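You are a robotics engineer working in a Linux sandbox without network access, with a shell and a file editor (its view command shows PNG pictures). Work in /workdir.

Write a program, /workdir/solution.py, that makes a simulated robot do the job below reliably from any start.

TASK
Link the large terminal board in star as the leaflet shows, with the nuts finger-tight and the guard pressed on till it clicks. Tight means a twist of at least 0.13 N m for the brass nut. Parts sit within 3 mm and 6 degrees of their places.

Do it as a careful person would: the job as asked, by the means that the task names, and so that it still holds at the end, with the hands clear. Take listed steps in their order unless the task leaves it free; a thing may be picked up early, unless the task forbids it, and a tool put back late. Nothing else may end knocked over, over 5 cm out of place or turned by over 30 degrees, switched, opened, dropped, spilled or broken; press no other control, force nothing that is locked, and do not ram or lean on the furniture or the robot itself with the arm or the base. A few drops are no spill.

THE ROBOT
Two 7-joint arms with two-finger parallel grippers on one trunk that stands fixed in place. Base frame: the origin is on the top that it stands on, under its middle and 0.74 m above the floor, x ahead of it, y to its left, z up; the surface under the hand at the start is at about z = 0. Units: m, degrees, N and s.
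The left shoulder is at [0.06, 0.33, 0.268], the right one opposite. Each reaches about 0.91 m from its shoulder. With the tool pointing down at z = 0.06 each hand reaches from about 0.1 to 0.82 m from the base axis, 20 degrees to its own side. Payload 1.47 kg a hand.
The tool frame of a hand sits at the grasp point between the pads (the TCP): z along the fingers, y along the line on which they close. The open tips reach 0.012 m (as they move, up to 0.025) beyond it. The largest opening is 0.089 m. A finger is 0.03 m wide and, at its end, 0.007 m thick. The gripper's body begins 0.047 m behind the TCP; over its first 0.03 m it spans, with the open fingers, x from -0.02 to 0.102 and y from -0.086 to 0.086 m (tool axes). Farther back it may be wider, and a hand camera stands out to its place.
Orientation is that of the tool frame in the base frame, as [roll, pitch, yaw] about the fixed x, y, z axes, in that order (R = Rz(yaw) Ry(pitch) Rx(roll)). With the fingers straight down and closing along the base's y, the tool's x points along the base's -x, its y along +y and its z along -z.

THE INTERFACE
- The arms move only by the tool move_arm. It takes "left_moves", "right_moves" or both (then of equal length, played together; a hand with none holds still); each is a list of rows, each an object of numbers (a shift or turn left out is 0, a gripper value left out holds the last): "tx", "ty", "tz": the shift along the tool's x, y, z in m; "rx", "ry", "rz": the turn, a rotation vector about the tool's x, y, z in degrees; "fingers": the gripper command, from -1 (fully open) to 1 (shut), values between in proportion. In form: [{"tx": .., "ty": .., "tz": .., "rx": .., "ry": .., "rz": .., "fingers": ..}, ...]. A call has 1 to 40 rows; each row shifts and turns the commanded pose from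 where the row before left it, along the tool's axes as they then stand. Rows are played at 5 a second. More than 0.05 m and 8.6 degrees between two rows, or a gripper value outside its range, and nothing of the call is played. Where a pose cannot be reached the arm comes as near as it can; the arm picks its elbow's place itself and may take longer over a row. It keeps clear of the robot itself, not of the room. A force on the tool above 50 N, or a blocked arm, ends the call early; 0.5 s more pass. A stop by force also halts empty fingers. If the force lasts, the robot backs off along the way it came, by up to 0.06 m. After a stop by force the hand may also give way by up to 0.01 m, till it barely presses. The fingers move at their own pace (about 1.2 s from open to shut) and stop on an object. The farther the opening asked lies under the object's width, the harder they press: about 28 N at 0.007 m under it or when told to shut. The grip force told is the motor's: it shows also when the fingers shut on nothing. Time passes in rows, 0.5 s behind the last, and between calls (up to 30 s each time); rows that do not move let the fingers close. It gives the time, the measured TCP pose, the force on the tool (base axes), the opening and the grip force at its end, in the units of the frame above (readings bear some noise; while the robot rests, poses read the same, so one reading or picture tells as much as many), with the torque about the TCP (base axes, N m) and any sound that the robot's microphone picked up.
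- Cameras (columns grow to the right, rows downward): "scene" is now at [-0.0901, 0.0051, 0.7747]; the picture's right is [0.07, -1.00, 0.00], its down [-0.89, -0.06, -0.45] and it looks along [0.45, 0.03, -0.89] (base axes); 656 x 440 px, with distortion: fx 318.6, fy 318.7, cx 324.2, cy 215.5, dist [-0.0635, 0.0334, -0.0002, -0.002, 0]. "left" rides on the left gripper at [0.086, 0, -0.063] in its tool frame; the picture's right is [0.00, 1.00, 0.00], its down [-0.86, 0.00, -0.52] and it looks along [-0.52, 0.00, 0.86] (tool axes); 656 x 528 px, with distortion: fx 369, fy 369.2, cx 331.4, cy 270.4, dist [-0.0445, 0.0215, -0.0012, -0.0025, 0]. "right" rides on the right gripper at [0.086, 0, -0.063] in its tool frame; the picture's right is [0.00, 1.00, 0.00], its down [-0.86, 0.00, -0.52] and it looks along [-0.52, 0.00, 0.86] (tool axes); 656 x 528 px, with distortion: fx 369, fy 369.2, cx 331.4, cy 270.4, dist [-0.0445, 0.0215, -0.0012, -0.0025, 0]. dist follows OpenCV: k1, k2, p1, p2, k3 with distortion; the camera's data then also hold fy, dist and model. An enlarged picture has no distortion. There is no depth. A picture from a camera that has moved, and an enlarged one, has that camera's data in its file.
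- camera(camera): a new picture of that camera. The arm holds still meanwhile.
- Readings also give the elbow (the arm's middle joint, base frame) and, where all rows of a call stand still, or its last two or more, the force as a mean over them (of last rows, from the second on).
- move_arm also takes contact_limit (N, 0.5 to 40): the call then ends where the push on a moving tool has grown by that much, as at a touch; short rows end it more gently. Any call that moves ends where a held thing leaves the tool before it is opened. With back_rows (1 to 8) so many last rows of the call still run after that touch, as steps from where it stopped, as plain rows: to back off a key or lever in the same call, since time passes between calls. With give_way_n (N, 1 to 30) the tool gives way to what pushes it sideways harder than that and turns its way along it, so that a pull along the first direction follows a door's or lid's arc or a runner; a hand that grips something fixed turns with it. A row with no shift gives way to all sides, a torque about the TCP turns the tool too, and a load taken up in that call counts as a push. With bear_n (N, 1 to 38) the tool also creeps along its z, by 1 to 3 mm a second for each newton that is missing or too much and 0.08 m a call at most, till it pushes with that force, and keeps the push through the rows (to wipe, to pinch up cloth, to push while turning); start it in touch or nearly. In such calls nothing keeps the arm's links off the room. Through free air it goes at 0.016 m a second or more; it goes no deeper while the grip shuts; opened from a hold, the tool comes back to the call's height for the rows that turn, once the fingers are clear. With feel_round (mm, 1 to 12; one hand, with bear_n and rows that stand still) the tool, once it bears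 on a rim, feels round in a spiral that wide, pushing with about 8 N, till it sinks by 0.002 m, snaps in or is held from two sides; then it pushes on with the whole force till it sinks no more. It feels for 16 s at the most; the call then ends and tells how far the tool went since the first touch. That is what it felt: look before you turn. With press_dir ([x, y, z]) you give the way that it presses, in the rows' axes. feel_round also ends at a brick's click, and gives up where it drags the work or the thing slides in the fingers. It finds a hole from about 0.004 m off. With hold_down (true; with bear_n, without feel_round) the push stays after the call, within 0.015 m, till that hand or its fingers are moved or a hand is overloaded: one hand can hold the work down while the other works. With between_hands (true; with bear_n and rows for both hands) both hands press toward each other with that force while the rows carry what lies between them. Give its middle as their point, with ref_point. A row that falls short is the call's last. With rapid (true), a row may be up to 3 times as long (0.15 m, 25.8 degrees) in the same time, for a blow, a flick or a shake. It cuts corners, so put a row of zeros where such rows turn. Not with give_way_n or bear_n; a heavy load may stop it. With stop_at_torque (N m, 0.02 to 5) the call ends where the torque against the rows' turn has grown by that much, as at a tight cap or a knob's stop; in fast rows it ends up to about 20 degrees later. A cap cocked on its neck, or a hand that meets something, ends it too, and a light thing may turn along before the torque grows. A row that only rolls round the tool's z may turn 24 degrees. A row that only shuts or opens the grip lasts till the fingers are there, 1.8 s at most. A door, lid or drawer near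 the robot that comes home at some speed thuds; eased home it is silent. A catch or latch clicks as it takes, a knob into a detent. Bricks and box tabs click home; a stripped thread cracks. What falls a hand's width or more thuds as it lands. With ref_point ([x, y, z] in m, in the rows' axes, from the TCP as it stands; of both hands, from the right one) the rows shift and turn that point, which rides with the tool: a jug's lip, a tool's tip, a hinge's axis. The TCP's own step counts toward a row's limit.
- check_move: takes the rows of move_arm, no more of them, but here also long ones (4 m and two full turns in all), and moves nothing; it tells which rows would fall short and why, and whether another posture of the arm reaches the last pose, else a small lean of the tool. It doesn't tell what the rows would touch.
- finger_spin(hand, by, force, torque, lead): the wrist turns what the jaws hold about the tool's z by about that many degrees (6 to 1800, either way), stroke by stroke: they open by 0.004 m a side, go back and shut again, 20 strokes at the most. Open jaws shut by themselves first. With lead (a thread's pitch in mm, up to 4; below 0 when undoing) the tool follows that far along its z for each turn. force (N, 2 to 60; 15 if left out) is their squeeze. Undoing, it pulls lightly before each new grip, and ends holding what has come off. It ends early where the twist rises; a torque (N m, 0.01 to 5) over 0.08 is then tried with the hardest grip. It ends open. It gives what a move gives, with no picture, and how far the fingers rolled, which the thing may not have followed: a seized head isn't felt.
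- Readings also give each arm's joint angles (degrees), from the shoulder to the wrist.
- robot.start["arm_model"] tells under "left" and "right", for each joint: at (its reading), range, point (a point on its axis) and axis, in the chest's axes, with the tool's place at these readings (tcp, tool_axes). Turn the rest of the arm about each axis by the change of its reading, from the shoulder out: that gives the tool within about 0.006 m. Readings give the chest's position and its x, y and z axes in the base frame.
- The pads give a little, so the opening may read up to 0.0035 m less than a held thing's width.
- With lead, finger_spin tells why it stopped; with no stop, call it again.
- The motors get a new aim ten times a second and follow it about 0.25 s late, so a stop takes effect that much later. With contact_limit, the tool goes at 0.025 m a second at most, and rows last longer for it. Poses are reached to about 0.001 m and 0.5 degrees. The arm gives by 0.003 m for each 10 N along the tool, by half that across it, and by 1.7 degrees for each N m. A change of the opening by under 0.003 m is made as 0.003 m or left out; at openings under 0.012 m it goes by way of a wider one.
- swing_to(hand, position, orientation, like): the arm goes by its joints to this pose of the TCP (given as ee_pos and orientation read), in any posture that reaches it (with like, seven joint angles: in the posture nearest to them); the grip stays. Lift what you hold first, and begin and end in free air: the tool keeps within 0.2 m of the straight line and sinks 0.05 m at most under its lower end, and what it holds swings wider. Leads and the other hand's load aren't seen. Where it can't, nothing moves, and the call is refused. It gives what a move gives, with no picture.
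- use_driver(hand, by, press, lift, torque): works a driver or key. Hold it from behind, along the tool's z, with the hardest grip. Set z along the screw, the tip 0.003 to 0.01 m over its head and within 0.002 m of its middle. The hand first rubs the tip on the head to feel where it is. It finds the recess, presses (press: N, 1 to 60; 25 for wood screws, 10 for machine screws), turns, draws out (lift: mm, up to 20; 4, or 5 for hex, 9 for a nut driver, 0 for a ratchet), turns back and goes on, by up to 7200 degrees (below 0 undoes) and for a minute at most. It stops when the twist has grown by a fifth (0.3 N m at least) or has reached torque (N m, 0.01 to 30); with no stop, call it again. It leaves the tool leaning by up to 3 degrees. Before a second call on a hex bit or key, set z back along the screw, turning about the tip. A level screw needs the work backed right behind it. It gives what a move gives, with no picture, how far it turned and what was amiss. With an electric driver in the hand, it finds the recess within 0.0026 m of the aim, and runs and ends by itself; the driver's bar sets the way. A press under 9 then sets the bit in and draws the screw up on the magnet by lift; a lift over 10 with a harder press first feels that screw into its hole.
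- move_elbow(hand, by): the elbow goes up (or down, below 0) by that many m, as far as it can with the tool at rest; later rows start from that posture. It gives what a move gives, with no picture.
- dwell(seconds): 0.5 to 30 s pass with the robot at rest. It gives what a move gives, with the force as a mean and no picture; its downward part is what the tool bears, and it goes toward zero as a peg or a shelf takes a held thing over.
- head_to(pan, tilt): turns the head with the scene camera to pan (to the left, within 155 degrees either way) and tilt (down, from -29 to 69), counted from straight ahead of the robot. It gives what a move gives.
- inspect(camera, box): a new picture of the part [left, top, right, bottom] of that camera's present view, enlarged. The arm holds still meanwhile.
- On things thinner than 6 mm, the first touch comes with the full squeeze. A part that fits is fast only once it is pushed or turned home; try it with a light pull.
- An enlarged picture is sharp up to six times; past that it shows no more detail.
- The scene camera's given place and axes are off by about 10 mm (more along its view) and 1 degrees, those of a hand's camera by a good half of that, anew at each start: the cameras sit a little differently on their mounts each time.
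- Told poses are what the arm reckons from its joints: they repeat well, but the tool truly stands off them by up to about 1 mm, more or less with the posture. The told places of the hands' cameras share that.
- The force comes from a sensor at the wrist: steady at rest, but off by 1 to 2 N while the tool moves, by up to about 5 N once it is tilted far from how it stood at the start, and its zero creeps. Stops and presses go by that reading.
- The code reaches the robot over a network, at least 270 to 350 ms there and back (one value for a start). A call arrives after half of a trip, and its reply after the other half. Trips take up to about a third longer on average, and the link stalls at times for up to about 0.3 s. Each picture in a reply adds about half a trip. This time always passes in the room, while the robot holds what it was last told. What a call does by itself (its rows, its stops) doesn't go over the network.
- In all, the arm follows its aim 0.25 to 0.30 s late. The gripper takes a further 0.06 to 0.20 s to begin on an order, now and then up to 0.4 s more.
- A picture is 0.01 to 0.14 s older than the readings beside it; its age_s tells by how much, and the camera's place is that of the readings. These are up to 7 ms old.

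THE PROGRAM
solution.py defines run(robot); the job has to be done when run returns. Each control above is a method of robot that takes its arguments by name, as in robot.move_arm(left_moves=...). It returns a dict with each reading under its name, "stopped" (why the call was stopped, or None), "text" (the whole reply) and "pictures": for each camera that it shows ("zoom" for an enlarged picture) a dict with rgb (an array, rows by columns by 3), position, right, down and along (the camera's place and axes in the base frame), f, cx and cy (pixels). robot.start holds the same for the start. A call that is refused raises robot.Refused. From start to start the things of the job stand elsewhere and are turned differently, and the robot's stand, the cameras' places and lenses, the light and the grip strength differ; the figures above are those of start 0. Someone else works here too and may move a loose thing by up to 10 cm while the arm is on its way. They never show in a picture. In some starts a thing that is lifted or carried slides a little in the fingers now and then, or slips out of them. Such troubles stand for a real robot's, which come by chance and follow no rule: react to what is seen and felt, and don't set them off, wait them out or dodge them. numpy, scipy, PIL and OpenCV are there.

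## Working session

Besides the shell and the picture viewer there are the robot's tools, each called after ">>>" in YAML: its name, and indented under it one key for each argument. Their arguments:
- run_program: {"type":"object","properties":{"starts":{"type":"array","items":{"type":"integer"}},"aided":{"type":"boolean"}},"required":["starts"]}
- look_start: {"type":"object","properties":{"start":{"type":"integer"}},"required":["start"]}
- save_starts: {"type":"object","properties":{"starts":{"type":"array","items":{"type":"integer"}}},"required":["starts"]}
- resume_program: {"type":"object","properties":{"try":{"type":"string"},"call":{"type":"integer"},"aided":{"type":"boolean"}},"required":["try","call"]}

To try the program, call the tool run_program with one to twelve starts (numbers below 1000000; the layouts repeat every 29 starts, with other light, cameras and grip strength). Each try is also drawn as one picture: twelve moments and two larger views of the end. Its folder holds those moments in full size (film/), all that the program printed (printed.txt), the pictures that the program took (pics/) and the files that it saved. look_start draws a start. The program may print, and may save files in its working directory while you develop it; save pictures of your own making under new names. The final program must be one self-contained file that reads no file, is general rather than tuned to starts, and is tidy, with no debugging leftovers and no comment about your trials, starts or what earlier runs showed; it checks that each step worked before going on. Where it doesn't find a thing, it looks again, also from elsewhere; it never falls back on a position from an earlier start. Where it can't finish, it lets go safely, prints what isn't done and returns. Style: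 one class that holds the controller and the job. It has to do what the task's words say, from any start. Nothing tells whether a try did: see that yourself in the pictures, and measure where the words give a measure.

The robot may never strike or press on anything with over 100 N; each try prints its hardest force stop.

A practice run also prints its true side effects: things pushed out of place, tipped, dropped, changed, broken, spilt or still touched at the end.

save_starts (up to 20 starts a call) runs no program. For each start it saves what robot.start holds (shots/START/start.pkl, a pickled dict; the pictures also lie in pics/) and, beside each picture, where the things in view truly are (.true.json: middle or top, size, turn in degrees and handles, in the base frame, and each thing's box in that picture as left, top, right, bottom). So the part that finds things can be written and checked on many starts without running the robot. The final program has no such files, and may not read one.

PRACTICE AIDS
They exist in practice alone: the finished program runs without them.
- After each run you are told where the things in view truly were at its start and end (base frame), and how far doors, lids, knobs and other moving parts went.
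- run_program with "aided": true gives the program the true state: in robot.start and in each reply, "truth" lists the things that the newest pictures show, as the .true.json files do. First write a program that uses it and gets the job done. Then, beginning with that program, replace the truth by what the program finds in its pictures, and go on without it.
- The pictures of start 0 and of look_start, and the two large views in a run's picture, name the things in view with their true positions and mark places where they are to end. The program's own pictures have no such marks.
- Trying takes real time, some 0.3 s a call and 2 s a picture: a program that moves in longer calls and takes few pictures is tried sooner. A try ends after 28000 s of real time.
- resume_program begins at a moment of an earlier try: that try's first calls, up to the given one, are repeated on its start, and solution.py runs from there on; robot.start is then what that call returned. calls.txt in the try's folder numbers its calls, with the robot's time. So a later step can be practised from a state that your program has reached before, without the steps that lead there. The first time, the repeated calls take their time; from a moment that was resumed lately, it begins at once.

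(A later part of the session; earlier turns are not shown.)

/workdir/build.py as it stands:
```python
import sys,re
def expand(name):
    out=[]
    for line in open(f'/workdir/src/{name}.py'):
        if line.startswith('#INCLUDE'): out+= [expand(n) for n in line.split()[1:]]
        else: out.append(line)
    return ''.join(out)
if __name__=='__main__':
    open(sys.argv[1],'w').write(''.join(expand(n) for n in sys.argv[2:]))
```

```bash
cd /workdir; cat src/10_geom.py src/20_motion.py
```

```text
    # ------------------------------------------------------------------ geometry

    @staticmethod
    def pose(x=0.0, y=0.0, z=0.0, yaw=0.0, pitch=0.0, roll=0.0):
        out = np.eye(4)
        out[:3, :3] = Rotation.from_euler("ZYX", [yaw, pitch, roll], degrees=True).as_matrix()
        out[:3, 3] = x, y, z
        return out

    @staticmethod
    def coords(pose):
        """The inverse of pose(): x, y, z, yaw, pitch, roll."""
        return np.r_[pose[:3, 3], Rotation.from_matrix(pose[:3, :3]).as_euler("ZYX", degrees=True)]

    @staticmethod
    def apply(pose, points):
        return np.asarray(points, float) @ pose[:3, :3].T + pose[:3, 3]

    @staticmethod
    def wrap(angle, period=360):
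        return (angle + period / 2) % period - period / 2

    def raised(self, pose, by):
        return self.pose(z=by) @ pose

    @staticmethod
    def tilt(pose):
        return np.degrees(np.arccos(np.clip(pose[2, 2], -1, 1)))

    @staticmethod
    def box_points(bounds, spacing=np.inf):
        """Points on the surface of a box (x0, x1, y0, y1, z0, z1); by default its corners."""
        bounds = np.reshape(bounds, (3, 2))
        axes = [np.linspace(a, b, 2 + int(abs(b - a) / spacing)) for a, b in bounds]
        points = np.array(list(itertools.product(*axes)))
        return points[(points[:, :, None] == bounds).any(axis=(1, 2))]

    def box_distance(self, points, frame, bounds):
        """Signed distance of points from a box that is given in a frame."""
        local = self.apply(np.linalg.inv(frame), points)
        out = np.maximum(np.array(bounds[0::2]) - local, local - np.array(bounds[1::2]))
        return np.linalg.norm(np.maximum(out, 0), axis=-1) + np.minimum(out.max(axis=-1), 0)

    def distance(self, points, solids):
        """Signed distance of points from the nearest of some boxes, each given with its frame."""
        return np.min([self.box_distance(points, *solid) for solid in solids], axis=0)

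    @staticmethod
    def finger_boxes(gap):
        """Pad, backing and knuckle of both fingers in the hand frame."""
        tip = -np.interp(gap, *TIP_REACH)
        pieces = [(15, 0, 7, 0, 42), (9, 7, 13, 8, 44), (16, 0, 20, 41, 58), (9, 15, 35, 50, 70), (9, 15, 52, 62, 95)]
        return [(-half, half, *sorted((s * (gap / 2 + y0), s * min(gap / 2 + y1, 86))), tip + z0, tip + z1)
                for half, y0, y1, z0, z1 in pieces for s in (1, -1)]

    @functools.lru_cache(maxsize=None)
    def hand_points(self, gap):
        """Points on the fingers, and points on the gripper's body, camera and wrist."""
        body = [(-104, 22, -52, 52, 47, 77), (-104, 40, -55, 55, 77, 125), (-50, 50, -55, 55, 125, 290)]
        return (np.vstack([self.box_points(b, 9) for b in self.finger_boxes(gap)]),
                np.vstack([self.box_points(b, 22) for b in body]))

    # -------------------------------------------------------------------- motion

    def call(self, control, **arguments):
        """Runs a control of the robot and keeps its readings."""
        self.reading = getattr(self.robot, control)(**arguments)
        self.clicked |= bool(re.search(r"heard: .*(snap|click)", self.reading["text"]))
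        return self.reading["stopped"]

    def hand(self, side):
        roll, pitch, yaw = self.reading[side + "_orientation"]
        return self.pose(*1000 * np.array(self.reading[side + "_ee_pos"]), yaw, pitch, roll) @ TOOL_TO_HAND

    def gap(self, side):
        return 1000 * self.reading[side + "_grip_width"]

    def force(self, side):
        return np.array(self.reading[side + "_wrist_force"])

    def polar(self, side, pose):
        """Distance and bearing of a pose from a shoulder."""
        x, y = pose[:2, 3] - self.shoulder[side]
        return np.hypot(x, y), np.degrees(np.arctan2(y, x))

    def twist(self, side, pose):
        """The wrist's roll at a hand pose, 0 with the camera facing away from the shoulder."""
        return self.wrap(self.coords(pose)[3] - self.polar(side, pose)[1] - 180)

    def path(self, side, stops, step=35.0, turn=8.0):
        """Hand poses from the present one through the stops, never turning past the wrist's end."""
        knots = []
        for stop in [self.hand(side), *stops]:
            twist = self.twist(side, stop)
            if not knots:
                joint = SIDES[side] * self.reading[side + "_joint angles"][6]
                twist = joint + self.wrap(twist - joint)
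            knot = self.coords(stop)
            knot[3] = twist + self.polar(side, stop)[1] + 180
            if knots and abs(self.wrap(knot[3] - knots[-1][3])) < 12:
                knot[3] = knots[-1][3] + self.wrap(knot[3] - knots[-1][3])
            knots.append(knot)
        poses = [self.pose(*knots[0])]
        for a, b in zip(knots, knots[1:]):
            yaw, pitch, roll = np.abs(b - a)[3:]
            count = int(np.ceil(max(np.linalg.norm((b - a)[:3]) / step, np.hypot(yaw + roll, pitch) / turn, 1e-6)))
            poses += [self.pose(*(a + (b - a) * (i + 1) / count)) for i in range(count)]
        return poses

    @staticmethod
    def rows(poses):
        """The rows of move_arm that lead along hand poses."""
        out = []
        for a, b in zip(poses, poses[1:]):
            step = TOOL_TO_HAND @ np.linalg.inv(a) @ b @ TOOL_TO_HAND
            values = [*step[:3, 3] / 1000, *Rotation.from_matrix(step[:3, :3]).as_rotvec(degrees=True)]
            out.append(dict(zip(("tx", "ty", "tz", "rx", "ry", "rz"), map(float, values))))
        return out

    @staticmethod
    def jaws(gap):
        """A row that drives the jaws to an opening."""
        return {"fingers": float(np.clip(1 - 2 * gap / FULL_GAP, -1, 1))}

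    def play(self, side, rows, **options):
        """Plays rows; returns why they were stopped, or None."""
        for first in range(0, len(rows), 40):
            stopped = self.call("move_arm", **{side + "_moves": rows[first:first + 40]}, **options)
            if stopped:
                return stopped
        return None

    def move(self, side, *stops, gap=None, step=35.0, **options):
        rows = self.rows(self.path(side, stops, step))
        if gap is not None:
            rows[0].update(self.jaws(gap))
        return self.play(side, rows, **options)

    def set_gap(self, side, gap):
        self.play(side, [self.jaws(gap)])
        return self.gap(side)

    def reachable(self, side, stops):
        rows = self.rows(self.path(side, stops, step=400.0, turn=90.0))
        return "every row is in reach" in self.robot.check_move(**{side + "_moves": rows})["text"]

    def around(self, side, distance, bearing, z, twist=0.0):
        """An upright hand pose, given from the shoulder."""
        x, y = self.shoulder[side] + distance * np.array([np.cos(np.radians(bearing)), np.sin(np.radians(bearing))])
        return self.pose(x, y, z, bearing + 180 + twist)

    def routes(self, side, goal, height):
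        """Ways from the present hand pose to another: straight over, round the shoulder, and both higher up."""
        for level, round_about in itertools.product((height, HIGH), (False, True)):
            up, over = (self.raised(p, max(0, level - p[2, 3])) for p in (self.hand(side), goal))
            a, b = (np.array([*self.polar(side, p), p[2, 3], self.twist(side, p)]) for p in (up, over))
            knots = [a + share * (b - a) for share in (0.25, 0.5, 0.75) if round_about]
            yield [up, *[self.around(side, max(knot[0], 260), *knot[1:]) for knot in knots], over, goal]

    def clearance(self, poses, gap, solids):
        """How near the fingers come to solids at hand poses, and how near the rest of the hand comes to them or the bench."""
        fingers, body = [np.vstack([self.apply(pose, part) for pose in poses]) for part in self.hand_points(gap)]
        return self.distance(fingers, solids).min(), min(self.distance(body, solids).min(), body[:, 2].min())

    def route(self, side, goal, height=TRAVEL_HEIGHT, onward=()):
        """Stops that lead to a pose through free air, with further poses in reach from there; None if there are none.
        A hand never goes round to the far side of the camera's pole."""
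        if goal[0, 3] < 80 and SIDES[side] * goal[1, 3] < 0:
            return None
        for stops in self.routes(side, goal, height):
            level = min(stop[2, 3] for stop in stops[:-1])
            poses = [pose for pose in self.path(side, stops[:-1], 60, 25) if pose[2, 3] > level - 1]
            first, way, last = (min(self.clearance(part, FULL_GAP, self.solids())) for part in (poses[:1], poses, poses[-1:]))
            if last > 15 and way > np.clip(first - 8, 0, 15) and self.reachable(side, [*stops, *onward]):
                return stops
        return None

    def lower(self, side, goal, contact, limit, up=(0, 0, 1)):
        """Goes straight down to a pose, aiming anew above the height where it may meet something; tells of a touch."""
        def above(height):
            return self.pose(*np.multiply(up, height)) @ goal

        here = (self.hand(side) - goal)[:3, 3] @ up
        return bool(self.move(side, above(here), above(min(here, contact + 6)), contact_limit=8)
                    or self.move(side, above(min(here, contact + 2)), goal, step=6, contact_limit=limit))

    def rise(self, side, height=TRAVEL_HEIGHT):
        hand = self.hand(side)
        return self.move(side, self.raised(hand, height - hand[2, 3])) if hand[2, 3] < height - 1 else None

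    def swing(self, side, posture):
        """Changes the posture of an arm that is out at its side; straight, if the joints find no way."""
        distance, joints = posture
        goal = self.around(side, distance, SIDEWAYS * SIDES[side], 360)
        yaw, pitch, roll = self.coords(goal @ TOOL_TO_HAND)[3:]
        try:
            self.call("swing_to", hand=side, position=list(goal[:3, 3] / 1000), orientation=[roll, pitch, yaw], like=joints)
        except self.robot.Refused:
            self.move(side, goal)

    def sweep(self, side, bearing):
        """Tucks an arm in, high over the bench, and turns it about its shoulder. A cramped arm is first stretched."""
        for _ in range(3):
            self.rise(side)
            start = self.polar(side, self.hand(side))[1], np.clip(self.twist(side, self.hand(side)), -150, 150)
            knots = np.linspace(start, (bearing * SIDES[side], 0), 7)
            stops = [self.around(side, TUCKED[0], heading, 360, twist) for heading, twist in knots]
            self.move(side, *stops)
            if np.linalg.norm((self.hand(side) - stops[-1])[:3, 3]) < 30:
                return
            outward = self.hand(side)[:2, 3] - self.shoulder[side]
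            shift = 50 * outward / np.linalg.norm(outward) + (40, 0)
            self.move(side, self.pose(*shift, 10) @ self.hand(side), contact_limit=10)
        raise RuntimeError(f"the {side} arm is held up")

    def park(self, side):
        """Takes an arm out of the other arm's way and out of the scene camera's view."""
        self.sweep(side, SIDEWAYS)
        self.swing(side, PARKED)

    def use(self, side):
        """Leaves the bench to one arm, or with None to neither."""
        if side != self.side:
            if self.side:
                self.park(self.side)
            self.side = side
            if side:
                self.swing(side, TUCKED)
                self.sweep(side, -25)
```

```bash
cd /workdir; cat src/60_fit.py; cat src/90_dev.py; cat mk.sh
```

```text
    # ----------------------------------------------------------- fitting a part

    def seatings(self, kind, hold, grip, seat, room):
        """The turns of a seat that leave the fingers some room with a part so held, by the twist that they need."""
        goals = [(self.board @ seat @ self.pose(yaw=yaw) @ np.linalg.inv(hold), seat @ self.pose(yaw=yaw))
                 for yaw in range(0, 360, PARTS[kind]["period"])]
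        goals.sort(key=lambda goal: abs(self.twist(self.side, goal[0])))
        return [turned for goal, turned in goals
                for fingers, body in [self.clearance([goal], grip["size"][1] + 9, self.solids())] if fingers > room and body > room + 5]

    def carry(self, seat):
        """Brings the held part over its seat. Gives the seat, turned to suit the hand; None if it did not get there."""
        side, kind, hold = self.side, self.held["kind"], self.held["pose"]
        for seat in self.seatings(kind, hold, self.held["grip"], seat, -3):
            goal = self.board @ seat @ np.linalg.inv(hold)
            height = self.carrying_height(goal)
            over = self.raised(goal, height - goal[2, 3])
            stops = self.route(side, over, height, [goal])
            if stops:
                # Lengthwise to the box's wall the link could fall into the gap behind it, so it is turned first.
                turned = self.pose(*(stops[0] - over)[:3, 3]) @ over
                if kind == "link" and self.reachable(side, [stops[0], turned, *stops[1:], goal]):
                    stops.insert(1, turned)
                if self.move(side, *stops):
                    return None
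                self.move(side, self.raised(goal, PARTS[kind]["entry"] + 16), contact_limit=5)
                return seat if self.holding() else None
        return None

    def check_hold(self, view):
        """Corrects the held part's pose where the hand's camera clearly shows that it slid down or tipped."""
        kind, hand = self.held["kind"], self.hand(self.side)
        expected = hand @ self.held["pose"]
        view = self.enlarge(view, expected[:3, 3], 0.5 * max(PARTS[kind]["size"]) + 10)
        order = [0, 1, 2, 3, 4, 5] if abs(self.held["pose"][1, 1]) > 0.7 else [1, 0, 2, 3, 5, 4]
        aside, down = [-0.6, 0, 0.6], np.arange(-16, 3, 0.5)
        choices = []
        for margin, axes in ((0, ([-1, 0, 1], aside, [-1, 0, 1], [0], [0], [0])),
                             (0.05, ([0], aside, down, [0], [0], [0])),
                             (0.2, (np.arange(-4, 4.1, 0.5), aside, down, [0], np.arange(-9, 10, 1.5), [0]))):
            for start in self.scan(view, kind, expected, False, [axes[i] for i in order], 0.5):
                share, pose = self.refine([view], kind, start, False, (0.6, 0.6, 0.6, 0.3, 0.5, 0.5), 0.5)
                change = self.coords(np.linalg.inv(expected) @ pose) * [len(axes[i]) > 3 for i in order]
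                choices.append((max(share, 0.3) - margin, change))
        self.held["pose"] = self.held["pose"] @ self.pose(*max(choices, key=lambda choice: choice[0])[1])

    def insert(self, seat):
        """Lowers the held part onto its seat, feeling for it if it meets a rim; tells whether it got there."""
        side, spec = self.side, PARTS[self.held["kind"]]
        slack, self.clicked = min(0.6 * spec["entry"], 5.5), False
        for _ in range(3):
            view = self.look(side)
            self.fix_board(view)
            self.check_hold(view)
            goal = self.board @ seat @ np.linalg.inv(self.held["pose"])
            self.lower(side, self.raised(goal, -2), spec["entry"] + 2, spec["push"])
            if self.holding() and slack < self.hand(side)[2, 3] - goal[2, 3] < spec["entry"] + 8:
                down = -(self.hand(side) @ TOOL_TO_HAND)[2, :3]
                self.play(side, [{}] * 10, bear_n=14, feel_round=3, press_dir=list(down))
            short = self.hand(side)[2, 3] - goal[2, 3]
            if not self.holding() or short <= slack:
                return self.holding()
            self.move(side, self.raised(self.hand(side), 8), self.raised(goal, max(spec["entry"] + 16, short + 8)))
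        return False

    def upright(self, place, period):
        """The upright hand pose with the fingertips at a place on the board that needs the least twist."""
        poses = [self.board @ place @ self.pose(z=TIP, yaw=yaw) for yaw in range(0, 360, period)]
        return min(poses, key=lambda pose: abs(self.twist(self.side, pose)))

    def seen_at(self, kind, place):
        """Looks at a place on the board, if need be from several sides. Gives the pose of the part that stands on or
        straight over it, relative to the place; None if there is none."""
        side = self.side
        self.rise(side)
        self.move(side, self.hand(side), gap=FULL_GAP)
        for twist in (None, -50, 50):
            if twist is None or self.hover(self.apply(self.board, place[:3, 3]), 170, twist):
                view = self.look(side)
                self.fix_board(view)
                pose = self.board @ place
                view = self.enlarge(view, pose[:3, 3], 0.9 * max(PARTS[kind]["size"]) + 4)
                axes = ([0], [0], np.arange(-3, 18, 0.5), range(0, 60, 5) if kind == "nut" else [0], [0], [0])
                share, found = max((self.refine([view], kind, start, True, (0.5, 0.5, 2, 3, 1, 1), 0.5)
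                                    for start in self.scan(view, kind, pose, True, axes, 0.5)), key=lambda fit: fit[0])
                if share > 0.55:
                    return np.linalg.inv(pose) @ found
        return None

    def spin_nut(self, nut, most):
        """Turns the nut on its stud, by a number of degrees at the most; gives the turn, and whether it ended tight."""
        side = self.side
        grip = self.upright(self.pose(*nut[:3, 3] - (0, 0, 2), yaw=self.coords(nut)[3]), 60)
        off = self.coords(np.linalg.inv(self.hand(side)) @ grip)
        if np.linalg.norm(off[3:]) > 5 or np.linalg.norm(off[:3]) > 15:
            self.rise(side, grip[2, 3] + 16)
            self.move(side, self.raised(grip, max(16, self.hand(side)[2, 3] - grip[2, 3])), gap=PARTS["nut"]["size"][1] + 9)
        self.lower(side, grip, 10, 5)
        turned = 0.0
        for _ in range(6):
            if abs(turned) > abs(most) - 60:
                break
            stopped = self.call("finger_spin", hand=side, by=float(np.clip(most - turned, -1080, 1080)),
                                lead=float(np.sign(most)) * THREAD_PITCH, torque=TIGHT if most > 0 else 3 * TIGHT)
            turned += np.sign(most) * abs(float(re.search(r"fingers rolled: (-?[\d.]+)", self.reading["text"]).group(1)))
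            if stopped:
                return turned, "torque asked" in self.reading["text"]
        return turned, False

    def screw_home(self, place, nut):
        """Runs the nut down until it is tight on the link; a nut that jams on the way is undone. Tells whether it is home."""
        for _ in range(3):
            due = 360 * (nut - place)[2, 3] / THREAD_PITCH
            turned, tight = self.spin_nut(nut, due + 900)
            found = self.seen_at("nut", place)
            if tight and (abs(turned - due) < 300 or found is not None and found[2, 3] < 1.2):
                return True
            if found is None:
                return False
            nut = place @ found
            if tight:
                self.spin_nut(nut, -360 * (PARTS["nut"]["release"] - found[2, 3]) / THREAD_PITCH - 450)
                self.set_gap(self.side, PARTS["nut"]["size"][1] + 9)
                return False
        return False

    def press_home(self, kind, place, forces):
        """Presses on a part's top with the shut fingers, harder each time; tells whether it is home. The guard is
        pressed until it clicks."""
        side = self.side
        top = self.upright(place @ self.pose(z=PARTS[kind]["size"][2] / 2 + np.interp(0, *TIP_REACH) - TIP), 180)
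        self.rise(side, top[2, 3] + 35)
        self.move(side, self.raised(top, 35), gap=0)
        if not self.lower(side, self.raised(top, -3), 12, 3):
            return False
        for force in forces:
            proud = (self.hand(side) - top)[2, 3]
            if proud > 9 or proud < 1 and (self.clicked or kind != "guard"):
                break
            self.move(side, self.raised(top, -15), step=2, contact_limit=force)
        return (self.hand(side) - top)[2, 3] < 2.2

    def fasten(self, kind, place, seat):
        """Screws or presses home the part that was just set on its seat; tells whether it now sits in its place."""
        if kind == "nut":
            return self.screw_home(place, seat)
        if kind != "link" and not self.press_home(kind, place, (24, 32) if kind == "guard" else (14, 22)):
            return False
        found = self.seen_at(kind, place)
        return found is not None and found[2, 3] < 5 and self.tilt(found) < 4

    def fit(self, kind, place):
        """Does one step of the leaflet, starting over with the part wherever it ends up if something goes wrong."""
        entrance = self.raised(place, PARTS[kind]["release"])
        for _ in range(9):
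            self.pick(kind, entrance)
            seat = self.carry(entrance) if self.held["grip"]["fits"] else None
            if seat is not None and self.insert(seat):
                self.let_go(9)
                if self.fasten(kind, place, seat):
                    self.fitted.append((kind, place))
                    return
            if self.holding():
                self.lay_down()
            else:
                self.held = None
                self.lose(kind, self.hand(self.side))
        raise RuntimeError(f"the {kind} could not be fitted")

    def work(self):
        for side in SIDES:
            self.park(side)
        self.find_furniture()
        for side in SIDES:
            self.use(side)
            self.calibrate()
        for kind, place in STEPS:
            self.fit(kind, self.pose(*place))

    def withdraw(self):
        """Lets go of what is still held, on the bench, and takes the hands clear."""
        if self.holding():
            self.lay_down()
        self.use(None)

    def run(self):
        for stage in (self.work, self.withdraw):
            try:
                stage()
            except (RuntimeError, self.robot.Refused) as trouble:
                print(f"Stopped: {trouble}.")
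        missing = [kind for kind, _ in STEPS[len(self.fitted):]]
        print("Not fitted: " + ", ".join(missing) + "." if missing else "The board is linked in star.")


# ---------------------------------------------------------------- development wrapper
import sys, pickle, traceback, time as _time
np.set_printoptions(precision=1, suppress=True, linewidth=250)
KIND = {'star link': 'link', 'brass nut': 'nut', 'phase barrier': 'barrier', 'finger guard': 'guard'}
LOG = open('log.txt', 'w')
def log(*a): print(*a, file=LOG, flush=True)
class Spy:
    def __init__(s, robot):
        s.r = robot; s.start = robot.start; s.Refused = robot.Refused; s.n = 0; s.truth = robot.start.get('truth') or []; s.job = None; s.t = 0; s.npic = 0
    def __getattr__(s, name):
        def f(**k):
            r = getattr(s.r, name)(**k); s.n += 1
            if r.get('truth'): s.truth = r['truth']
            if name == 'camera' and k['camera'] == 'scene': s.scene_truth = r.get('truth') or []
            if name in ('camera', 'inspect'):
                log(f'  #{s.n} {name} {k}'); return r
            if name == 'check_move':
                if 'every row' not in r['text']: log(f'  #{s.n} check: no')
                return r
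            side = k.get('hand') or ('left' if 'left_moves' in k else 'right')
            kk = {a: (len(b) if a.endswith('moves') else b) for a, b in k.items() if a not in ('position', 'orientation', 'like', 'hand', 'press_dir')}
            j = s.job; j.reading = r; s.t = r['time']
            extra = [l[:170] for l in r['text'].split('\n') if not re.match(r'(time|left_|right_|chest|head pan|truth|left joints|right joints)', l) and l.strip()]
            log(f'  #{s.n} t{r["time"]:.0f} {name} {side[0]} {list(kk.values())[:1]} {dict(list(kk.items())[1:]) or ""}', j.coords(j.hand(side)), 'F', j.force(side), 'g%.1f' % j.gap(side), extra or '')
            return r
        return f
def true_err(job, kind, pose):
    T = [t for t in job.robot.truth if KIND.get(t['name']) == kind]
    if not T: return ''
    t = min(T, key=lambda t: np.linalg.norm(np.array(t['centre']) * 1000 - pose[:3, 3])); c = job.coords(pose)
    return f"err {c[:3] - np.array(t['centre']) * 1000} yaw {job.wrap(c[3] - t['yaw'] - 90 * (kind == 'barrier'), PARTS[kind]['period']):.1f} tilt {t['tilt']}"
def short(job, v):
    if isinstance(v, np.ndarray): return str(job.coords(v)) if v.shape == (4, 4) else str(v)
    if isinstance(v, dict): return v.get('camera', '{}')
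    if isinstance(v, (list, tuple)): return '[' + ', '.join(short(job, x) for x in v[:4]) + ']'
    if isinstance(v, float): return '%.2f' % v
    return str(v)
def trace(name, enter=False):
    old = getattr(StarLinker, name)
    def f(job, *a, **k):
        if enter: log(f'> {name}', *[short(job, x) for x in a])
        if name == 'study': job._q = []
        was = job.held and job.held['pose']; nl = len(job.loose)
        t = _time.process_time(); r = old(job, *a, **k); more = ''
        if name in ('match', 'settle'): more = true_err(job, a[1], r[1])
        if name == 'check_hold': more = 'moved ' + short(job, np.linalg.inv(was) @ job.held['pose']) + ' ' + true_err(job, job.held['kind'], job.hand(job.side) @ job.held['pose'])
        if name == 'fix_scene': more = 'mount ' + short(job, job.mount_error['scene']) + ' leaflet ' + short(job, job.furniture[-1][0] @ job.pose(z=151))
        if name in ('fix_board', 'calibrate', 'find_furniture'): more = 'board ' + short(job, job.board) + ' mount ' + (short(job, job.mount_error[job.side]) if job.side else '')
        if name == 'study': more = ('' if r is None else true_err(job, a[0], r)) + ' q ' + str(np.round(job.__dict__.get('_q', []), 2).tolist()[-3:])
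        if name == 'plan_grasp': g = r; more = 'none' if g is None else f"{job.side} cost {g['cost']:.0f} gap {g['gap']} grip {GRIPS[a[0]].index(g['grip'])} {short(job, g['pose'])}"
        if name == 'settle' and sys._getframe(1).f_code.co_name == 'match': return r
        if name == 'refine':
            job._last = r[0]; return r
        if name == 'agreement': job._q.append(r); return r
        if name == 'drags': log('< drags', len(r), *([('%.0f' % r[0][0]), short(job, r[0][1]), r[0][2][:2, 3]] if r else [])); return r
        if name == 'seen_at': more = 'q %.2f' % job._last
        if name in ('fit', 'lay_down'): more = str([(KIND[t['name']], t['centre'], t['yaw'], t['tilt']) for t in job.robot.truth if KIND.get(t['name']) == (a[0] if a else '')])
        log(f'< {name}', *([] if enter else [short(job, x) for x in a if isinstance(x, str)]), '=', '' if name == 'plan_grasp' else short(job, r), more, '(%.1fs)' % (_time.process_time() - t))
        return r
    setattr(StarLinker, name, f)
for n in ('fit', 'pick', 'carry', 'insert', 'screw_home', 'press_home', 'study', 'lay_down'): trace(n, True)
for n in ('match', 'settle', 'check_hold', 'fix_board', 'fix_scene', 'calibrate', 'find_furniture', 'plan_grasp', 'seen_at', 'take', 'spin_nut', 'refine', 'agreement', 'drags'): trace(n)
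def run(robot):
    spy = Spy(robot); job = spy.job = StarLinker(spy)
    try: job.run()
    except Exception: print(traceback.format_exc()[-700:]); log(traceback.format_exc())
    print('t', spy.t, 'calls', spy.n, 'astray', list(job.astray))
#!/bin/bash
cd /workdir
if [ "$1" = final ]; then python3 build.py solution.py 00_head 01_const main; else python3 build.py solution.py 00_head 01_const main 90_dev "$@"; fi
python3 -m py_compile solution.py && wc -l solution.py
```

```bash
cd /workdir; cat src/50_take.py
```

```text
    # ------------------------------------------------- taking and laying down

    def placings(self, kind, part, grip):
        """Hand poses for one grip on a part, each with the way up from it, a cost, how much the pads cover, and
        whether the fingertips are held back by the bench, or by whatever else the part rests on."""
        length, width, height = grip["size"]
        reach = np.interp(width, *TIP_REACH)
        tips = self.box_points((-15, 15, -width / 2 - 10, width / 2 + 10, -reach, -reach))
        underside = self.apply(part, self.shapes[kind][:, 0])[:, 2].min()
        snap, steepest = (14, 14) if "spare" in grip else (2.5, 40)
        for yaw, flip in itertools.product(range(0, 180, PARTS[kind]["period"]), (0, 180)):
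            frame = part @ self.pose(yaw=yaw + grip["turn"][0], roll=grip["turn"][1]) @ self.pose(y=grip.get("aside", 0))
            level = frame @ self.pose(pitch=np.degrees(np.arctan2(frame[2, 0], frame[2, 2]))) @ self.pose(yaw=flip)
            if self.tilt(level) < snap:
                level = self.pose(*self.coords(level)[:4])
            along = frame[:3, 0] @ level[:3, :3]
            slope = along[2] / along[0] if length > 100 and abs(along[0]) > 0.7 else 0
            face = self.apply(frame, self.box_points((-length / 2, length / 2, 0, 0, -height / 2, height / 2), 0.9))
            for lean, shift in itertools.product(LEANS, grip["shifts"]) if self.tilt(level) < steepest else ():
                tip = grip["tip"] + slope * shift + 15 * abs(np.sin(np.radians(lean)))
                deepest = level @ self.pose(shift, 0, tip, 0, lean) @ self.pose(z=TIP)
                depth = self.apply(deepest, tips)[:, 2].min() - 0.6
                for lift in {max(0, floor - depth) for floor in (0, underside * (underside > 2))}:
                    pose = self.pose(*level[:3, 2] * lift / level[2, 2]) @ deepest
                    pad = self.apply(np.linalg.inv(pose), face)
                    covered = ((np.abs(pad[:, 0]) < 15) & (pad[:, 2] > -reach)).sum()
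                    if covered and (not grip["fits"] or self.tilt(np.linalg.inv(part) @ pose) < MOST_TILT):
                        cost = grip["cost"] + abs(lean) + abs(shift) / 3 + 2 * lift + self.tilt(level) * (2 if grip["fits"] else 1)
                        yield pose, level[:3, 2], cost, covered, lift > 0

    def grasps(self, kind, part, side):
        """Ways for a hand to take a part, the best first: cost, pose, way up, opening and grip."""
        solids, out = self.obstacles(part), []
        for grip in GRIPS[kind]:
            placings = list(self.placings(kind, part, grip))
            most = max((placing[3] for placing in placings), default=0)
            for pose, up, cost, covered, grounded in placings:
                twist, wrist = self.twist(side, pose), self.polar(side, pose @ self.pose(z=250))[0]
                if covered < 0.4 * most or abs(twist) > 155 or wrist < 165:
                    continue
                cost += 30 * (1 - covered / most) + 1.5 * max(0, 212 - wrist) + abs(twist) / 25
                cost += abs(twist - self.twist(side, self.hand(side))) / 25
                cost += 45 * sum(np.linalg.norm((pose - other)[:3, 3]) < 20 and pose[:3, 1] @ other[:3, 1] > 0.9
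                                 for _, other in self.failures)
                for slack in (12, 5):
                    gap = grip["size"][1] + grip.get("spare", 0) + slack
                    fingers, body = self.clearance([pose, self.pose(*35 * up) @ pose, self.pose(*70 * up) @ pose], gap, solids)
                    risk = 5 * max(0, 6 - fingers) + 3 * max(0, 20 - body) + 2 * (12 - slack)
                    risk += (CRAMPED - 60 * min(fingers, body)) * (min(fingers, body) < 0.7)
                    out.append(dict(cost=cost + risk, pose=pose, up=up, grounded=grounded, gap=gap, grip=grip))
                    if fingers > 3:
                        break
        return sorted(out, key=lambda grasp: grasp["cost"] - 60 * (grasp["grip"]["fits"] and grasp["cost"] < CRAMPED))

    def plan_grasp(self, kind, part, seat, loyalty):
        """Chooses a hand and a grasp, and adds to it the way to a pose above it and aside, to look from.
        None if there is no grasp."""
        grasps = {}
        for (floor, ceiling), side in itertools.product(((0, CRAMPED), (CRAMPED, 400)), self.sides_near(part, loyalty)):
            if side not in grasps:
                grasps[side] = self.grasps(kind, part, side)
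            for grasp in [grasp for grasp in grasps[side] if floor <= grasp["cost"] < ceiling][:30]:
                self.use(side)
                if grasp["grip"]["fits"] and not self.seatings(kind, np.linalg.inv(grasp["pose"]) @ part, grasp["grip"], seat, 0):
                    continue
                above = self.pose(*75 * grasp["up"]) @ grasp["pose"]
                aside = max((above @ self.pose(y=y) for y in (-20, 20)), key=lambda pose: self.polar(side, pose)[0])
                stops = self.route(side, aside, onward=[above, grasp["pose"]])
                if stops:
                    return dict(grasp, stops=stops, above=above)
        return None

    def drags(self, kind, part):
        """Ways to press on a low-lying part with the shut fingers and draw it into the open, the best first:
        cost, hand pose and shift."""
        solids, outline = self.obstacles(part), self.apply(part, self.shapes[kind][:, 0])
        ways, stuck = [], min(0, self.distance(outline, solids).min())
        for heading in np.radians(np.arange(0, 360, 15) + self.coords(self.board)[3]) if outline[:, 2].min() < 12 else ():
            steps = [self.pose(length * np.cos(heading), length * np.sin(heading)) for length in (4, 10, 20, 32, 45)]
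            room = [self.distance(self.apply(step, outline), solids).min() for step in steps]
            if min(room) > stuck - 0.7 and room[-1] > 5:
                ways.append((-min(room[-1], 30) - min(room[2], 15), steps))
        out, surface = [], self.apply(part, self.box_points(self.bounds(kind), 3))
        spots = self.apply(part, np.array(list(itertools.product((-0.33, 0, 0.33), repeat=3))) * PARTS[kind]["size"])
        for spot, yaw in itertools.product(np.unique(spots[:, :2] // 3, axis=0) * 3 + 1.5, range(0, 360, 90)):
            pose = self.pose(*spot, 0, self.coords(self.board)[3] + yaw)
            under = self.apply(np.linalg.inv(pose), surface)
            pose = self.raised(pose, under[(np.abs(under[:, :2]) < (15, 7)).all(axis=1), 2].max() + TIP - 1)
            if abs(self.twist(self.side, pose)) > 155 or self.polar(self.side, pose)[0] < 200:
                continue
            for merit, steps in sorted(ways, key=lambda way: way[0])[:3]:
                fingers, body = self.clearance([pose, self.raised(pose, 35), *(step @ pose for step in steps[1:])], 0, solids)
                cost = merit + pose[2, 3] + np.linalg.norm(spot - part[:2, 3]) / 3 + 4 * max(0, 6 - fingers)
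                cost += abs(self.twist(self.side, pose)) / 25 + 30 * sum(np.linalg.norm(pose - other) < 8 for _, other in self.failures)
                if fingers > 1 and body > 8:
                    out.append((cost, pose, steps[-1]))
        return sorted(out, key=lambda drag: drag[0])

    def drag(self, kind, part):
        """Draws a hemmed-in part into the open with the fingertips; tells whether there was a way to try it."""
        side = self.side
        for _, pose, shift in self.drags(kind, part)[:20]:
            stops = self.route(side, self.raised(pose, 60), onward=[pose, shift @ pose])
            if stops:
                if not self.move(side, *stops, gap=0) and self.lower(side, self.raised(pose, -8), 12, 3):
                    pressing = self.raised(self.hand(side), -2)
                    self.move(side, pressing, shift @ pressing, step=3, contact_limit=22)
                self.rise(side)
                self.failures.append((part, pose))
                self.lose(kind, part)
                return True
        return False

    def holding(self):
        """Whether the jaws are still kept apart by the part that they took."""
        return self.held is not None and self.gap(self.side) > max(self.held["grip"]["size"][1] - 10, 0) + 1.5

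    def lift(self, kind, part):
        """Lifts the part that was just taken, first drawing it away from the arm's foot if it lies close to that.
        Tells whether it came freely."""
        hand = self.hand(self.side)
        outward = self.apply(part, self.box_points(self.bounds(kind), 10))[:, :2] - self.shoulder[self.side]
        nearest = min(outward, key=np.linalg.norm)
        away = self.pose(*nearest * max(0, 88 / np.linalg.norm(nearest) - 1))
        stops = self.raised(hand, 2), away @ self.raised(hand, 4), away @ self.raised(hand, 22)
        return not self.move(self.side, *stops, contact_limit=20)

    def poised(self, grasp):
        """Whether the hand is about at the end of the way to a grasp."""
        off = self.coords(np.linalg.inv(self.hand(self.side)) @ grasp["stops"][-1])
        return np.linalg.norm(off[:3]) < 30 and np.linalg.norm(off[3:]) < 14

    def take(self, kind, part, grasp):
        """Goes down to a grasp, shuts the jaws and lifts; tells whether the part is in the hand. For a thin part the
        fingertips go on until they touch what it rests on."""
        side, grip = self.side, grasp["grip"]
        if not self.poised(grasp) and self.move(side, *grasp["stops"], gap=FULL_GAP):
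            return False
        self.move(side, grasp["above"], gap=grasp["gap"])
        beyond, limit = (2.5, 4) if grasp["grounded"] else (0, 8)
        self.lower(side, self.pose(*-beyond * grasp["up"]) @ grasp["pose"], 14, limit, grasp["up"])
        x, y, z, _, pitch, _ = self.coords(np.linalg.inv(self.hand(side)) @ grasp["pose"])
        if np.linalg.norm([x, y, z]) < 2.5 + beyond / 2:
            hold = self.pose(x, 0, z, 0, pitch) @ np.linalg.inv(grasp["pose"]) @ part
            hold = max((hold @ self.pose(yaw=yaw) for yaw in range(0, 360, PARTS[kind]["period"])), key=lambda h: h[1, 1])
            excess = self.set_gap(side, grip["size"][1] - 10) - grip["size"][1]
            if -2.9 < excess < 1.2 + grip.get("spare", 0) and self.gap(side) > 1.5 and self.lift(kind, part):
                self.forget(kind, part)
                self.held = dict(kind=kind, pose=hold, grip=grip)
                return True
            self.set_gap(side, grasp["gap"])
        self.move(side, grasp["above"])
        return False

    def close_in(self, kind, seat):
        """Finds a part and makes sure of its pose from close by. Gives the pose and a grasp, each None if there is none."""
        part = None if kind in self.astray else self.find_waiting(kind)
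        if part is None:
            part = self.find_astray(kind)
            return part, None if part is None else self.plan_grasp(kind, part, seat, 150)
        for looks in range(4):
            grasp = self.plan_grasp(kind, part, seat, 1000 if looks else 150)
            if grasp is None:
                self.lose(kind, part)
                return None, None
            if looks and self.poised(grasp):
                return part, grasp
            self.forget(kind, part)
            stopped = self.move(self.side, *grasp["stops"], gap=FULL_GAP)
            seen = [] if stopped else self.notice(self.look(self.side), kind, part)
            if not seen:
                break
            part = seen[0]
        if any(np.linalg.norm((part - missed)[:3, 3]) < 10 for missed, _ in self.failures):
            self.lose(kind, part)
        self.failures.append((part, grasp["pose"]))
        return None, None

    def pick(self, kind, seat):
        """Takes a part and lifts it. One that is hemmed in is first drawn clear; if a grasp fails, others are tried."""
        self.failures = []
        for attempt in range(12):
            part, grasp = self.close_in(kind, seat)
            if part is None or (grasp is None or grasp["cost"] >= CRAMPED and attempt % 3 < 2) and self.drag(kind, part):
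                continue
            if grasp:
                if self.take(kind, part, grasp):
                    return
                self.failures.append((part, grasp["pose"]))
            self.lose(kind, part)
        raise RuntimeError(f"the {kind} could not be picked up")

    def held_points(self, hand):
        return self.apply(hand @ self.held["pose"], self.shapes[self.held["kind"]][:, 0])

    def carrying_height(self, goal):
        """The height of the hand at which the held part passes over the board, on its way to a hand pose."""
        hang = max(hand[2, 3] - self.held_points(hand)[:, 2].min() for hand in (self.hand(self.side), np.eye(4), goal))
        top = max([61] + [place[2, 3] + PARTS[kind]["size"][2] / 2 for kind, place in self.fitted])
        return max(hang, TIP) + top + 24

    def let_go(self, room):
        self.set_gap(self.side, self.gap(self.side) + room)
        self.held = None

    def laying_poses(self):
        """Tilts and heights of the hand that lay the held part on the bench, the nearest to a good way to rest first."""
        options = {}
        for (axis, cost), limit in itertools.product(PARTS[self.held["kind"]]["rests"], (56, 40, 28)):
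            up = self.held["pose"][:3, :3] @ axis
            needed, about = np.degrees(np.arccos(np.clip(up[2], -1, 1))), np.array([up[1], -up[0], 0])
            hand = np.eye(4)
            hand[:3, :3] = Rotation.from_rotvec(about * min(needed, limit) / (np.linalg.norm(about) + 1e-9), degrees=True).as_matrix()
            fingers, body = (self.apply(hand, part)[:, 2].min() for part in self.hand_points(self.held["grip"]["size"][1] + 4))
            bottom = self.held_points(hand)[:, 2].min()
            fall = max(0, bottom - min(fingers - 0.5, body - 11))
            options[cost + 100 * (needed > 135) + needed - 0.8 * min(needed, limit) + 2 * fall] = self.raised(hand, fall - bottom)
        return [options[cost] for cost in sorted(options)]

    def laying_route(self):
        """Stops that bring the held part over a free spot of the bench, along the arm if it can be, and the hand pose
        that lays it there; None if there is no such spot."""
        side, solids = self.side, self.solids() + [(np.eye(4), box) for box in CAMERA_POLE]
        spots = [self.around(side, distance, bearing, 0) for distance in (290, 350, 410, 470) for bearing in range(-90, 91, 10)]
        spots = [spot for spot in spots if 130 < spot[0, 3] < self.board[0, 3] + 170 and -60 < SIDES[side] * spot[1, 3] < 450
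                 and self.distance(spot[:3, 3], solids) > 85]
        spots.sort(key=lambda spot: np.linalg.norm((spot - self.hand(side))[:2, 3]))
        turns = (0, 180), (45, -45, 135, -135), (90, -90)
        for tilted, yaws, spot in itertools.product(self.laying_poses()[:3], turns, spots[:10]):
            heading = np.degrees(np.arctan2(*(tilted @ self.held["pose"])[1::-1, 0]))
            goals = [spot @ self.pose(yaw=yaw - heading) @ tilted for yaw in yaws]
            for goal in sorted(goals, key=lambda pose: abs(self.twist(side, pose))):
                back = goal @ self.pose(z=45)
                if self.polar(side, goal @ self.pose(z=290))[0] > 250 and min(self.clearance([goal, back], 60, solids)) > 10:
                    stops = self.route(side, self.raised(goal, 45), self.carrying_height(goal), [goal, back])
                    if stops:
                        return stops, goal
        return None

    def lay_down(self):
        """Lays the held part on a free spot of the bench or, if none is in reach, on whatever is under it. A tilted hand
        draws back level at first, so that its upper finger tips the part over."""
        side, kind = self.side, self.held["kind"]
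        stops, goal = self.laying_route() or ([self.hand(side)], self.raised(self.hand(side), TIP - self.hand(side)[2, 3]))
        if not self.move(side, *stops):
            self.lower(side, self.raised(goal, -2), 12, 3)
        self.lose(kind, self.hand(side) @ self.held["pose"])
        self.let_go(4)
        level = self.pose(*30 * self.hand(side)[:2, 2]) @ self.hand(side)
        self.move(side, level, level @ self.pose(z=45), step=8)
```

```bash
cd /workdir; cat src/40_bench.py src/35_fallen.py
```

```text
    # ------------------------------------------------------ knowing the bench

    @staticmethod
    def bounds(kind):
        return np.outer(PARTS[kind]["size"], (-0.5, 0.5)).ravel()

    def parts(self):
        """The loose and the fitted parts, each with its pose."""
        return [*self.loose, *((kind, self.board @ place) for kind, place in self.fitted)]

    def solids(self, without=None):
        """All that is known to stand on the bench, as boxes with their frames."""
        return ([(self.board, box) for box in BOARD_SOLIDS] + self.furniture
                + [(pose, box) for kind, pose in self.stands for box in PARTS[kind]["stand"]]
                + [(pose, self.bounds(kind)) for kind, pose in self.parts() if pose is not without])

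    def obstacles(self, part):
        """The solids in the surroundings of a part, with the foot of the robot's camera pole."""
        solids = self.solids(without=part) + [(np.eye(4), box) for box in CAMERA_POLE]
        return [solid for solid in solids if self.box_distance(part[:3, 3], *solid) < 260]

    def note_furniture(self, view):
        """Notes the wall behind the board, and the leaflet; tells whether the view shows the leaflet."""
        leaflet = self.find_leaflet(view)
        if leaflet is not None:
            self.furniture = [(self.pose(self.board[0, 3]), box) for box in BACK_WALL] + [(leaflet, LEAFLET_SHEET)]
        return leaflet is not None

    def find_furniture(self):
        """Finds the board and the leaflet roughly with the scene camera, turning the head if need be."""
        for turn in (None, (0, 58), (-20, 58), (20, 58)):
            if turn:
                self.call("head_to", pan=turn[0], tilt=turn[1])
            view = self.look("scene")
            self.board = self.find_board(view)
            if self.board is not None and self.note_furniture(view):
                return
        raise RuntimeError("the board or the leaflet is not to be seen")

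    def hover(self, point, z, twist, back=0.0):
        """Takes the open hand over a point, or short of it on the camera's side; tells whether it got there."""
        goal = self.around(self.side, *self.polar(self.side, self.pose(*point)), z, twist) @ self.pose(-back)
        stops = self.route(self.side, goal, min(z, TRAVEL_HEIGHT))
        return stops is not None and not self.move(self.side, *stops, gap=FULL_GAP)

    def calibrate(self):
        """Looks at the board's marks from several sides to fix the board and the seat of the hand's camera."""
        sign, views = SIDES[self.side], []
        for x, y, z, twist in ((0, 0, 165, -100), (0, 0, 165, 0), (0, 0, 165, 100), (-25, 40, 125, 40),
                               (25, -20, 140, -50), (0, 20, 190, 60)):
            if self.hover(self.apply(self.board, (x, y * sign, 0)), z, twist * sign):
                views.append(self.look(self.side))
            if len(views) >= 4:
                start = self.board, self.mount_error[self.side]
                for turn in (0, 180):
                    self.board, self.mount_error[self.side] = start[0] @ self.pose(yaw=turn), start[1]
                    if self.fit_views(views):
                        return
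                self.board, self.mount_error[self.side] = start
        raise RuntimeError(f"the {self.side} hand's camera does not make out the board's marks")

    def fit_views(self, views):
        spread, sightings = ((15, 15, 1e-3, 3), (6, 6, 6, 0.8, 0.8, 0.8)), []
        for view in views:
            sightings.append((view, *self.sight_marks(view, self.board, 30)))
            self.adjust(sightings, *spread)
        sightings = [(view, *self.sight_marks(view, self.board, 2)) for view in views]
        return sum(len(places) for _, places, _ in sightings) >= 22 and self.adjust(sightings, *spread) < 0.6

    def fix_board(self, view):
        """Corrects the board's pose for the arm's present posture."""
        sighting = (view, *self.sight_marks(view, self.board, 3))
        if len(sighting[1]) >= 2:
            self.adjust([sighting], (1, 1, 0.5, 0.3))

    def fix_scene(self, view):
        """Corrects the seat of the scene camera by the board's marks, and with it the leaflet's pose."""
        rough = self.find_board(view)
        shown = self.board if rough is None else self.pose(*(rough - self.board)[:2, 3]) @ self.board
        close = self.enlarge(view, shown[:3, 3], 100)
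        self.adjust([(close, *self.sight_marks(close, shown, 30))], (1e-3,) * 4, (6, 6, 10, 0.7, 0.7, 0.7))
        self.note_furniture(view)

    def hints(self, view, kind):
        """Points where a view suggests a part, leaving out the board, the leaflet and what cannot be the one sought."""
        known = [(self.board, box) for box in BOARD_SOLIDS[1:]] + [(self.board @ p, self.bounds(k)) for k, p in self.fitted]
        known += [(pose, self.bounds(other) * 1.15) for other, pose in self.loose if other != kind or kind in self.astray]
        return self.spot(view, kind, known + self.furniture[-1:])

    def enter(self, kind, pose):
        self.forget(kind, pose, 14 + PARTS[kind]["size"][1] / 4)
        self.loose.append((kind, pose))

    def forget(self, kind, pose, within=0.01):
        self.loose = [part for part in self.loose if part[0] != kind or np.linalg.norm((part[1] - pose)[:3, 3]) > within]

    def lose(self, kind, pose):
        """Notes that a part may now lie anyhow, somewhere near a pose."""
        self.astray[kind] = pose[:3, 3]
        self.forget(kind, pose)

    def wanted(self, kind):
        """How many parts of a kind are still to be fitted."""
        return sum(other == kind for other, _ in STEPS[len(self.fitted):])

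    def waiting(self, kind):
        return [pose for other, pose in self.loose if other == kind]

    def notice(self, view, kind, prior=None):
        """Enters the upright parts of a kind that a view shows, and gives their poses. With a prior pose it takes only
        the nearest part, which there may also be known by its edges alone, as glare can hide its colour."""
        wanted, size = self.wanted(kind), PARTS[kind]["size"]
        points, found = self.hints(view, kind)[:wanted + 3], []
        if prior is not None:
            points, wanted = [prior[:3, 3]] + sorted(points, key=lambda point: np.linalg.norm(point - prior[:3, 3])), 1
        for point in points:
            if len(found) < wanted and all(self.box_distance(point, pose, self.bounds(kind)) > 6 for pose in found):
                close = self.enlarge(view, point, 0.9 * max(size) + 4)
                quality, pose = self.match(close, kind, point)
                if prior is not None and point is points[0]:
                    share, settled = self.settle(close, kind, prior)
                    quality, pose = max((quality, pose), (0.7 * share, settled), key=lambda fit: fit[0])
                if quality > 0.45:
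                    found.append(pose)
                    self.enter(kind, pose)
                    if "stand" in PARTS[kind] and pose[2, 3] > size[2] / 2 + 3:
                        self.stands = [s for s in self.stands if np.linalg.norm((s[1] - pose)[:3, 3]) > 28] + [(kind, pose)]
        return found

    def overviews(self):
        """Views of the bench: from the scene camera, then from both hands in several directions."""
        self.use(None)
        view = self.look("scene")
        self.fix_scene(view)
        self.loose = [part for part in self.loose if part[0] in self.astray]
        for kind in PARTS:
            if kind not in self.astray:
                self.notice(view, kind)
        yield view
        for side, twist in itertools.product(SIDES, (0, 60, 120, -60, -120)):
            self.use(side)
            if self.hover(self.apply(self.board, (-60, 0, 0)), 280, twist):
                yield self.look(side)

    def sides_near(self, pose, loyalty=150):
        return sorted(SIDES, key=lambda side: self.polar(side, pose)[0] - loyalty * (side == self.side))

    def circle(self, point, radius, back=30):
        """Views of the surroundings of a point from all round; none if the hands cannot get round it."""
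        for side in self.sides_near(self.pose(*point)):
            self.use(side)
            views, way = [], -1 if self.twist(side, self.hand(side)) > 0 else 1
            for twist in (-135, -45, 45, 135, 90, 0, -90):
                if len(views) < 4 and self.hover(point, TRAVEL_HEIGHT, way * twist, back):
                    views.append(self.enlarge(self.look(side), point, radius))
            if len(views) >= 3:
                return views
        return []

    def study(self, kind, point):
        """The pose of a part that lies anyhow near a point, if looks from all round and closer looks both show one."""
        views, solids, size = self.circle(point, np.inf), self.solids(), PARTS[kind]["size"]
        guesses = self.guess_poses(views, kind, point, solids) if views else []
        fits = [self.refine(views, kind, guess, False, (3, 3, 3, 8, 8, 8), 1.2) for guess in guesses]
        resting = [(share, pose) for share, pose in fits for outline in [self.apply(pose, self.shapes[kind][:, 0])]
                   if min(self.distance(outline, solids).min(), outline[:, 2].min()) < 4]
        pose = max(resting, key=lambda fit: fit[0])[1] if resting else None
        if pose is None or self.agreement(views, kind, pose) < 0.45:
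            return None
        views = self.circle(pose[:3, 3], 0.6 * max(size) + 10, 25 + min(size)) or views
        _, pose = max((self.refine(views, kind, pose @ self.pose(yaw=yaw, roll=roll), False, (2, 2, 2, 8, 8, 8), 0.8)
                       for yaw in range(0, PARTS[kind]["period"], 20 if kind == "nut" else 180) for roll in (0, 180)),
                      key=lambda fit: fit[0])
        if kind == "guard":
            pose = self.turn_guard(views, pose)
        elif kind != "barrier" and pose[2, 2] < 0:
            pose = pose @ self.pose(roll=180)
        return pose if self.agreement(views, kind, pose) > 0.56 else None

    def find_waiting(self, kind):
        """The pose of an upright loose part, looked for from more and more places; of several, the one nearest to
        the board. None if there is none."""
        for view in itertools.chain([None], self.overviews()):
            if view is not None and view["camera"] != "scene":
                self.notice(view, kind)
            if self.waiting(kind):
                return min(self.waiting(kind), key=lambda pose: np.linalg.norm((pose - self.board)[:2, 3]))
        return None

    def find_astray(self, kind):
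        """The pose of a part that may lie anyhow: where it was lost, where its colour shows, or on the board.
        None if there is no such part, but others of its kind are waiting."""
        last = self.astray.setdefault(kind, self.board[:3, 3])
        on_board, studied, pose = self.apply(self.board, [(0, 60, 0), (0, -60, 0)]), [], None
        hinted = (point for view in self.overviews() for point in [*self.hints(view, kind)[:3], *on_board])
        for point in itertools.chain([last], hinted):
            if all(np.linalg.norm((point - other)[:2]) > 45 for other in studied):
                studied.append(point)
                pose = self.study(kind, point)
                if pose is not None or len(self.waiting(kind)) >= self.wanted(kind):
                    break
        del self.astray[kind]
        if pose is not None:
            self.enter(kind, pose)
        elif not self.waiting(kind):
            raise RuntimeError(f"no {kind} is to be seen")
        return pose

    def guess_poses(self, views, kind, point, solids):
        """Likely poses of a part that lies anyhow near a point: random guesses, improved by ever smaller random steps."""
        random, size = np.random.default_rng(0), max(PARTS[kind]["size"])
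        wires = random.permutation(self.shapes[kind])[:160]
        tints = [self.tint(self.chroma(view["rgb"]) - np.median(self.chroma(view["rgb"]), axis=(0, 1)), PARTS[kind]["hue"]) / 0.16
                 for view in views]
        places = np.c_[point[:2] + random.uniform(-100, 100, (32000, 2)), random.uniform(2, 68, 32000)]
        votes = np.sort([self.sample(cv2.GaussianBlur(tint, (0, 0), 4), self.project(view, places[None]))[0]
                         for view, tint in zip(views, tints)], axis=0)[1:].prod(axis=0) + 1e-12
        votes *= self.distance(places, solids) > 0
        places = random.choice(places, 600, p=votes / votes.sum())
        turns = Rotation.from_quat(random.normal(size=(len(places), 4))).as_matrix()
        others = [pose[:3, 3] for other, pose in self.parts() if other == kind]

        def merit(turns, places, layers):
            total = -2.0 * sum(np.linalg.norm(places - other, axis=1) < 13 for other in others)
            pairs = np.einsum("nij,pkj->npki", turns, wires[:, :2], optimize=True) + places[:, None, None]
            inside = 0.7 * pairs[:, :50, 0] + 0.3 * places[:, None]
            for view, tint, (features, width) in zip(views, tints, layers):
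                shown = self.showing(wires, np.einsum("nji,nj->ni", turns, self.eye(view)[:3, 3] - places))
                pixels, normals = self.edge_pixels(view, pairs)
                contrast = self.contrast(features, pixels, normals * width)
                total += (shown * contrast / (contrast + 0.4)).sum(axis=1) / shown.sum(axis=1)
                total += 0.5 * self.sample(tint, self.project(view, inside)).mean(axis=1)
            return total - 0.2 * np.maximum(0, -pairs[..., 2].min(axis=(1, 2)) - 1)

        for blur in (1.2 + size / 40, 1.4, 0.7):
            widths = [blur * self.scale(view, point) for view in views]
            layers = [(cv2.GaussianBlur(self.features(view["rgb"]), (0, 0), 0.6 * width), width) for view, width in zip(views, widths)]
            score = merit(turns, places, layers)
            for step in np.geomspace(2.5 * blur, 0.5 * blur, 40):
                spin = random.normal(size=places.shape) * step / np.hypot(*np.array(PARTS[kind]["size"])[[[1, 0, 0], [2, 2, 1]]]) * 2
                trial = turns @ Rotation.from_rotvec(spin).as_matrix(), places + random.normal(size=places.shape) * step * 0.6
                new = merit(*trial, layers)
                turns[new > score], places[new > score] = trial[0][new > score], trial[1][new > score]
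                score = np.maximum(score, new)
            best = np.argsort(-score)[:len(score) // 4]
            turns, places = turns[best], places[best]
        return [np.r_[np.c_[turn, place], [(0, 0, 0, 1)]] for turn, place in zip(turns, places)]

    def agreement(self, views, kind, pose):
        """The mean share of a part's edges that views show, each view being allowed its own small error."""
        return np.mean([self.refine([view], kind, pose, False, (0.7, 0.7, 0.7, 1, 1, 1), 0.6)[0] for view in views])

    def turn_guard(self, views, pose):
        """The guard's pose, rolled so that its open face is the bottom. Across that face the shade lightens in a step."""
        along, across = np.meshgrid(np.arange(-45, 46, 3), np.arange(-12, 12.1, 1.5))
        face = np.stack([along, across, np.full(along.shape, -15.5)], axis=-1)

        def openness(turned):
            steps, weights = [0.08 * turned[2, 2]], [0.01]
            for view in views:
                eye = (np.linalg.inv(turned) @ self.eye(view))[:3, 3]
                light = np.median(self.sample(view["features"][..., 2], self.project(view, self.apply(turned, face))), axis=1)
                steps.append(((light[:-2] - light[2:]) * np.sign(eye[1])).max())
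                weights.append(max(0, -(eye[2] + 15.5) / np.linalg.norm(eye) - 0.15))
            return np.average(steps, weights=weights)

        return max((pose @ self.pose(roll=roll) for roll in range(0, 360, 90)), key=openness)
```

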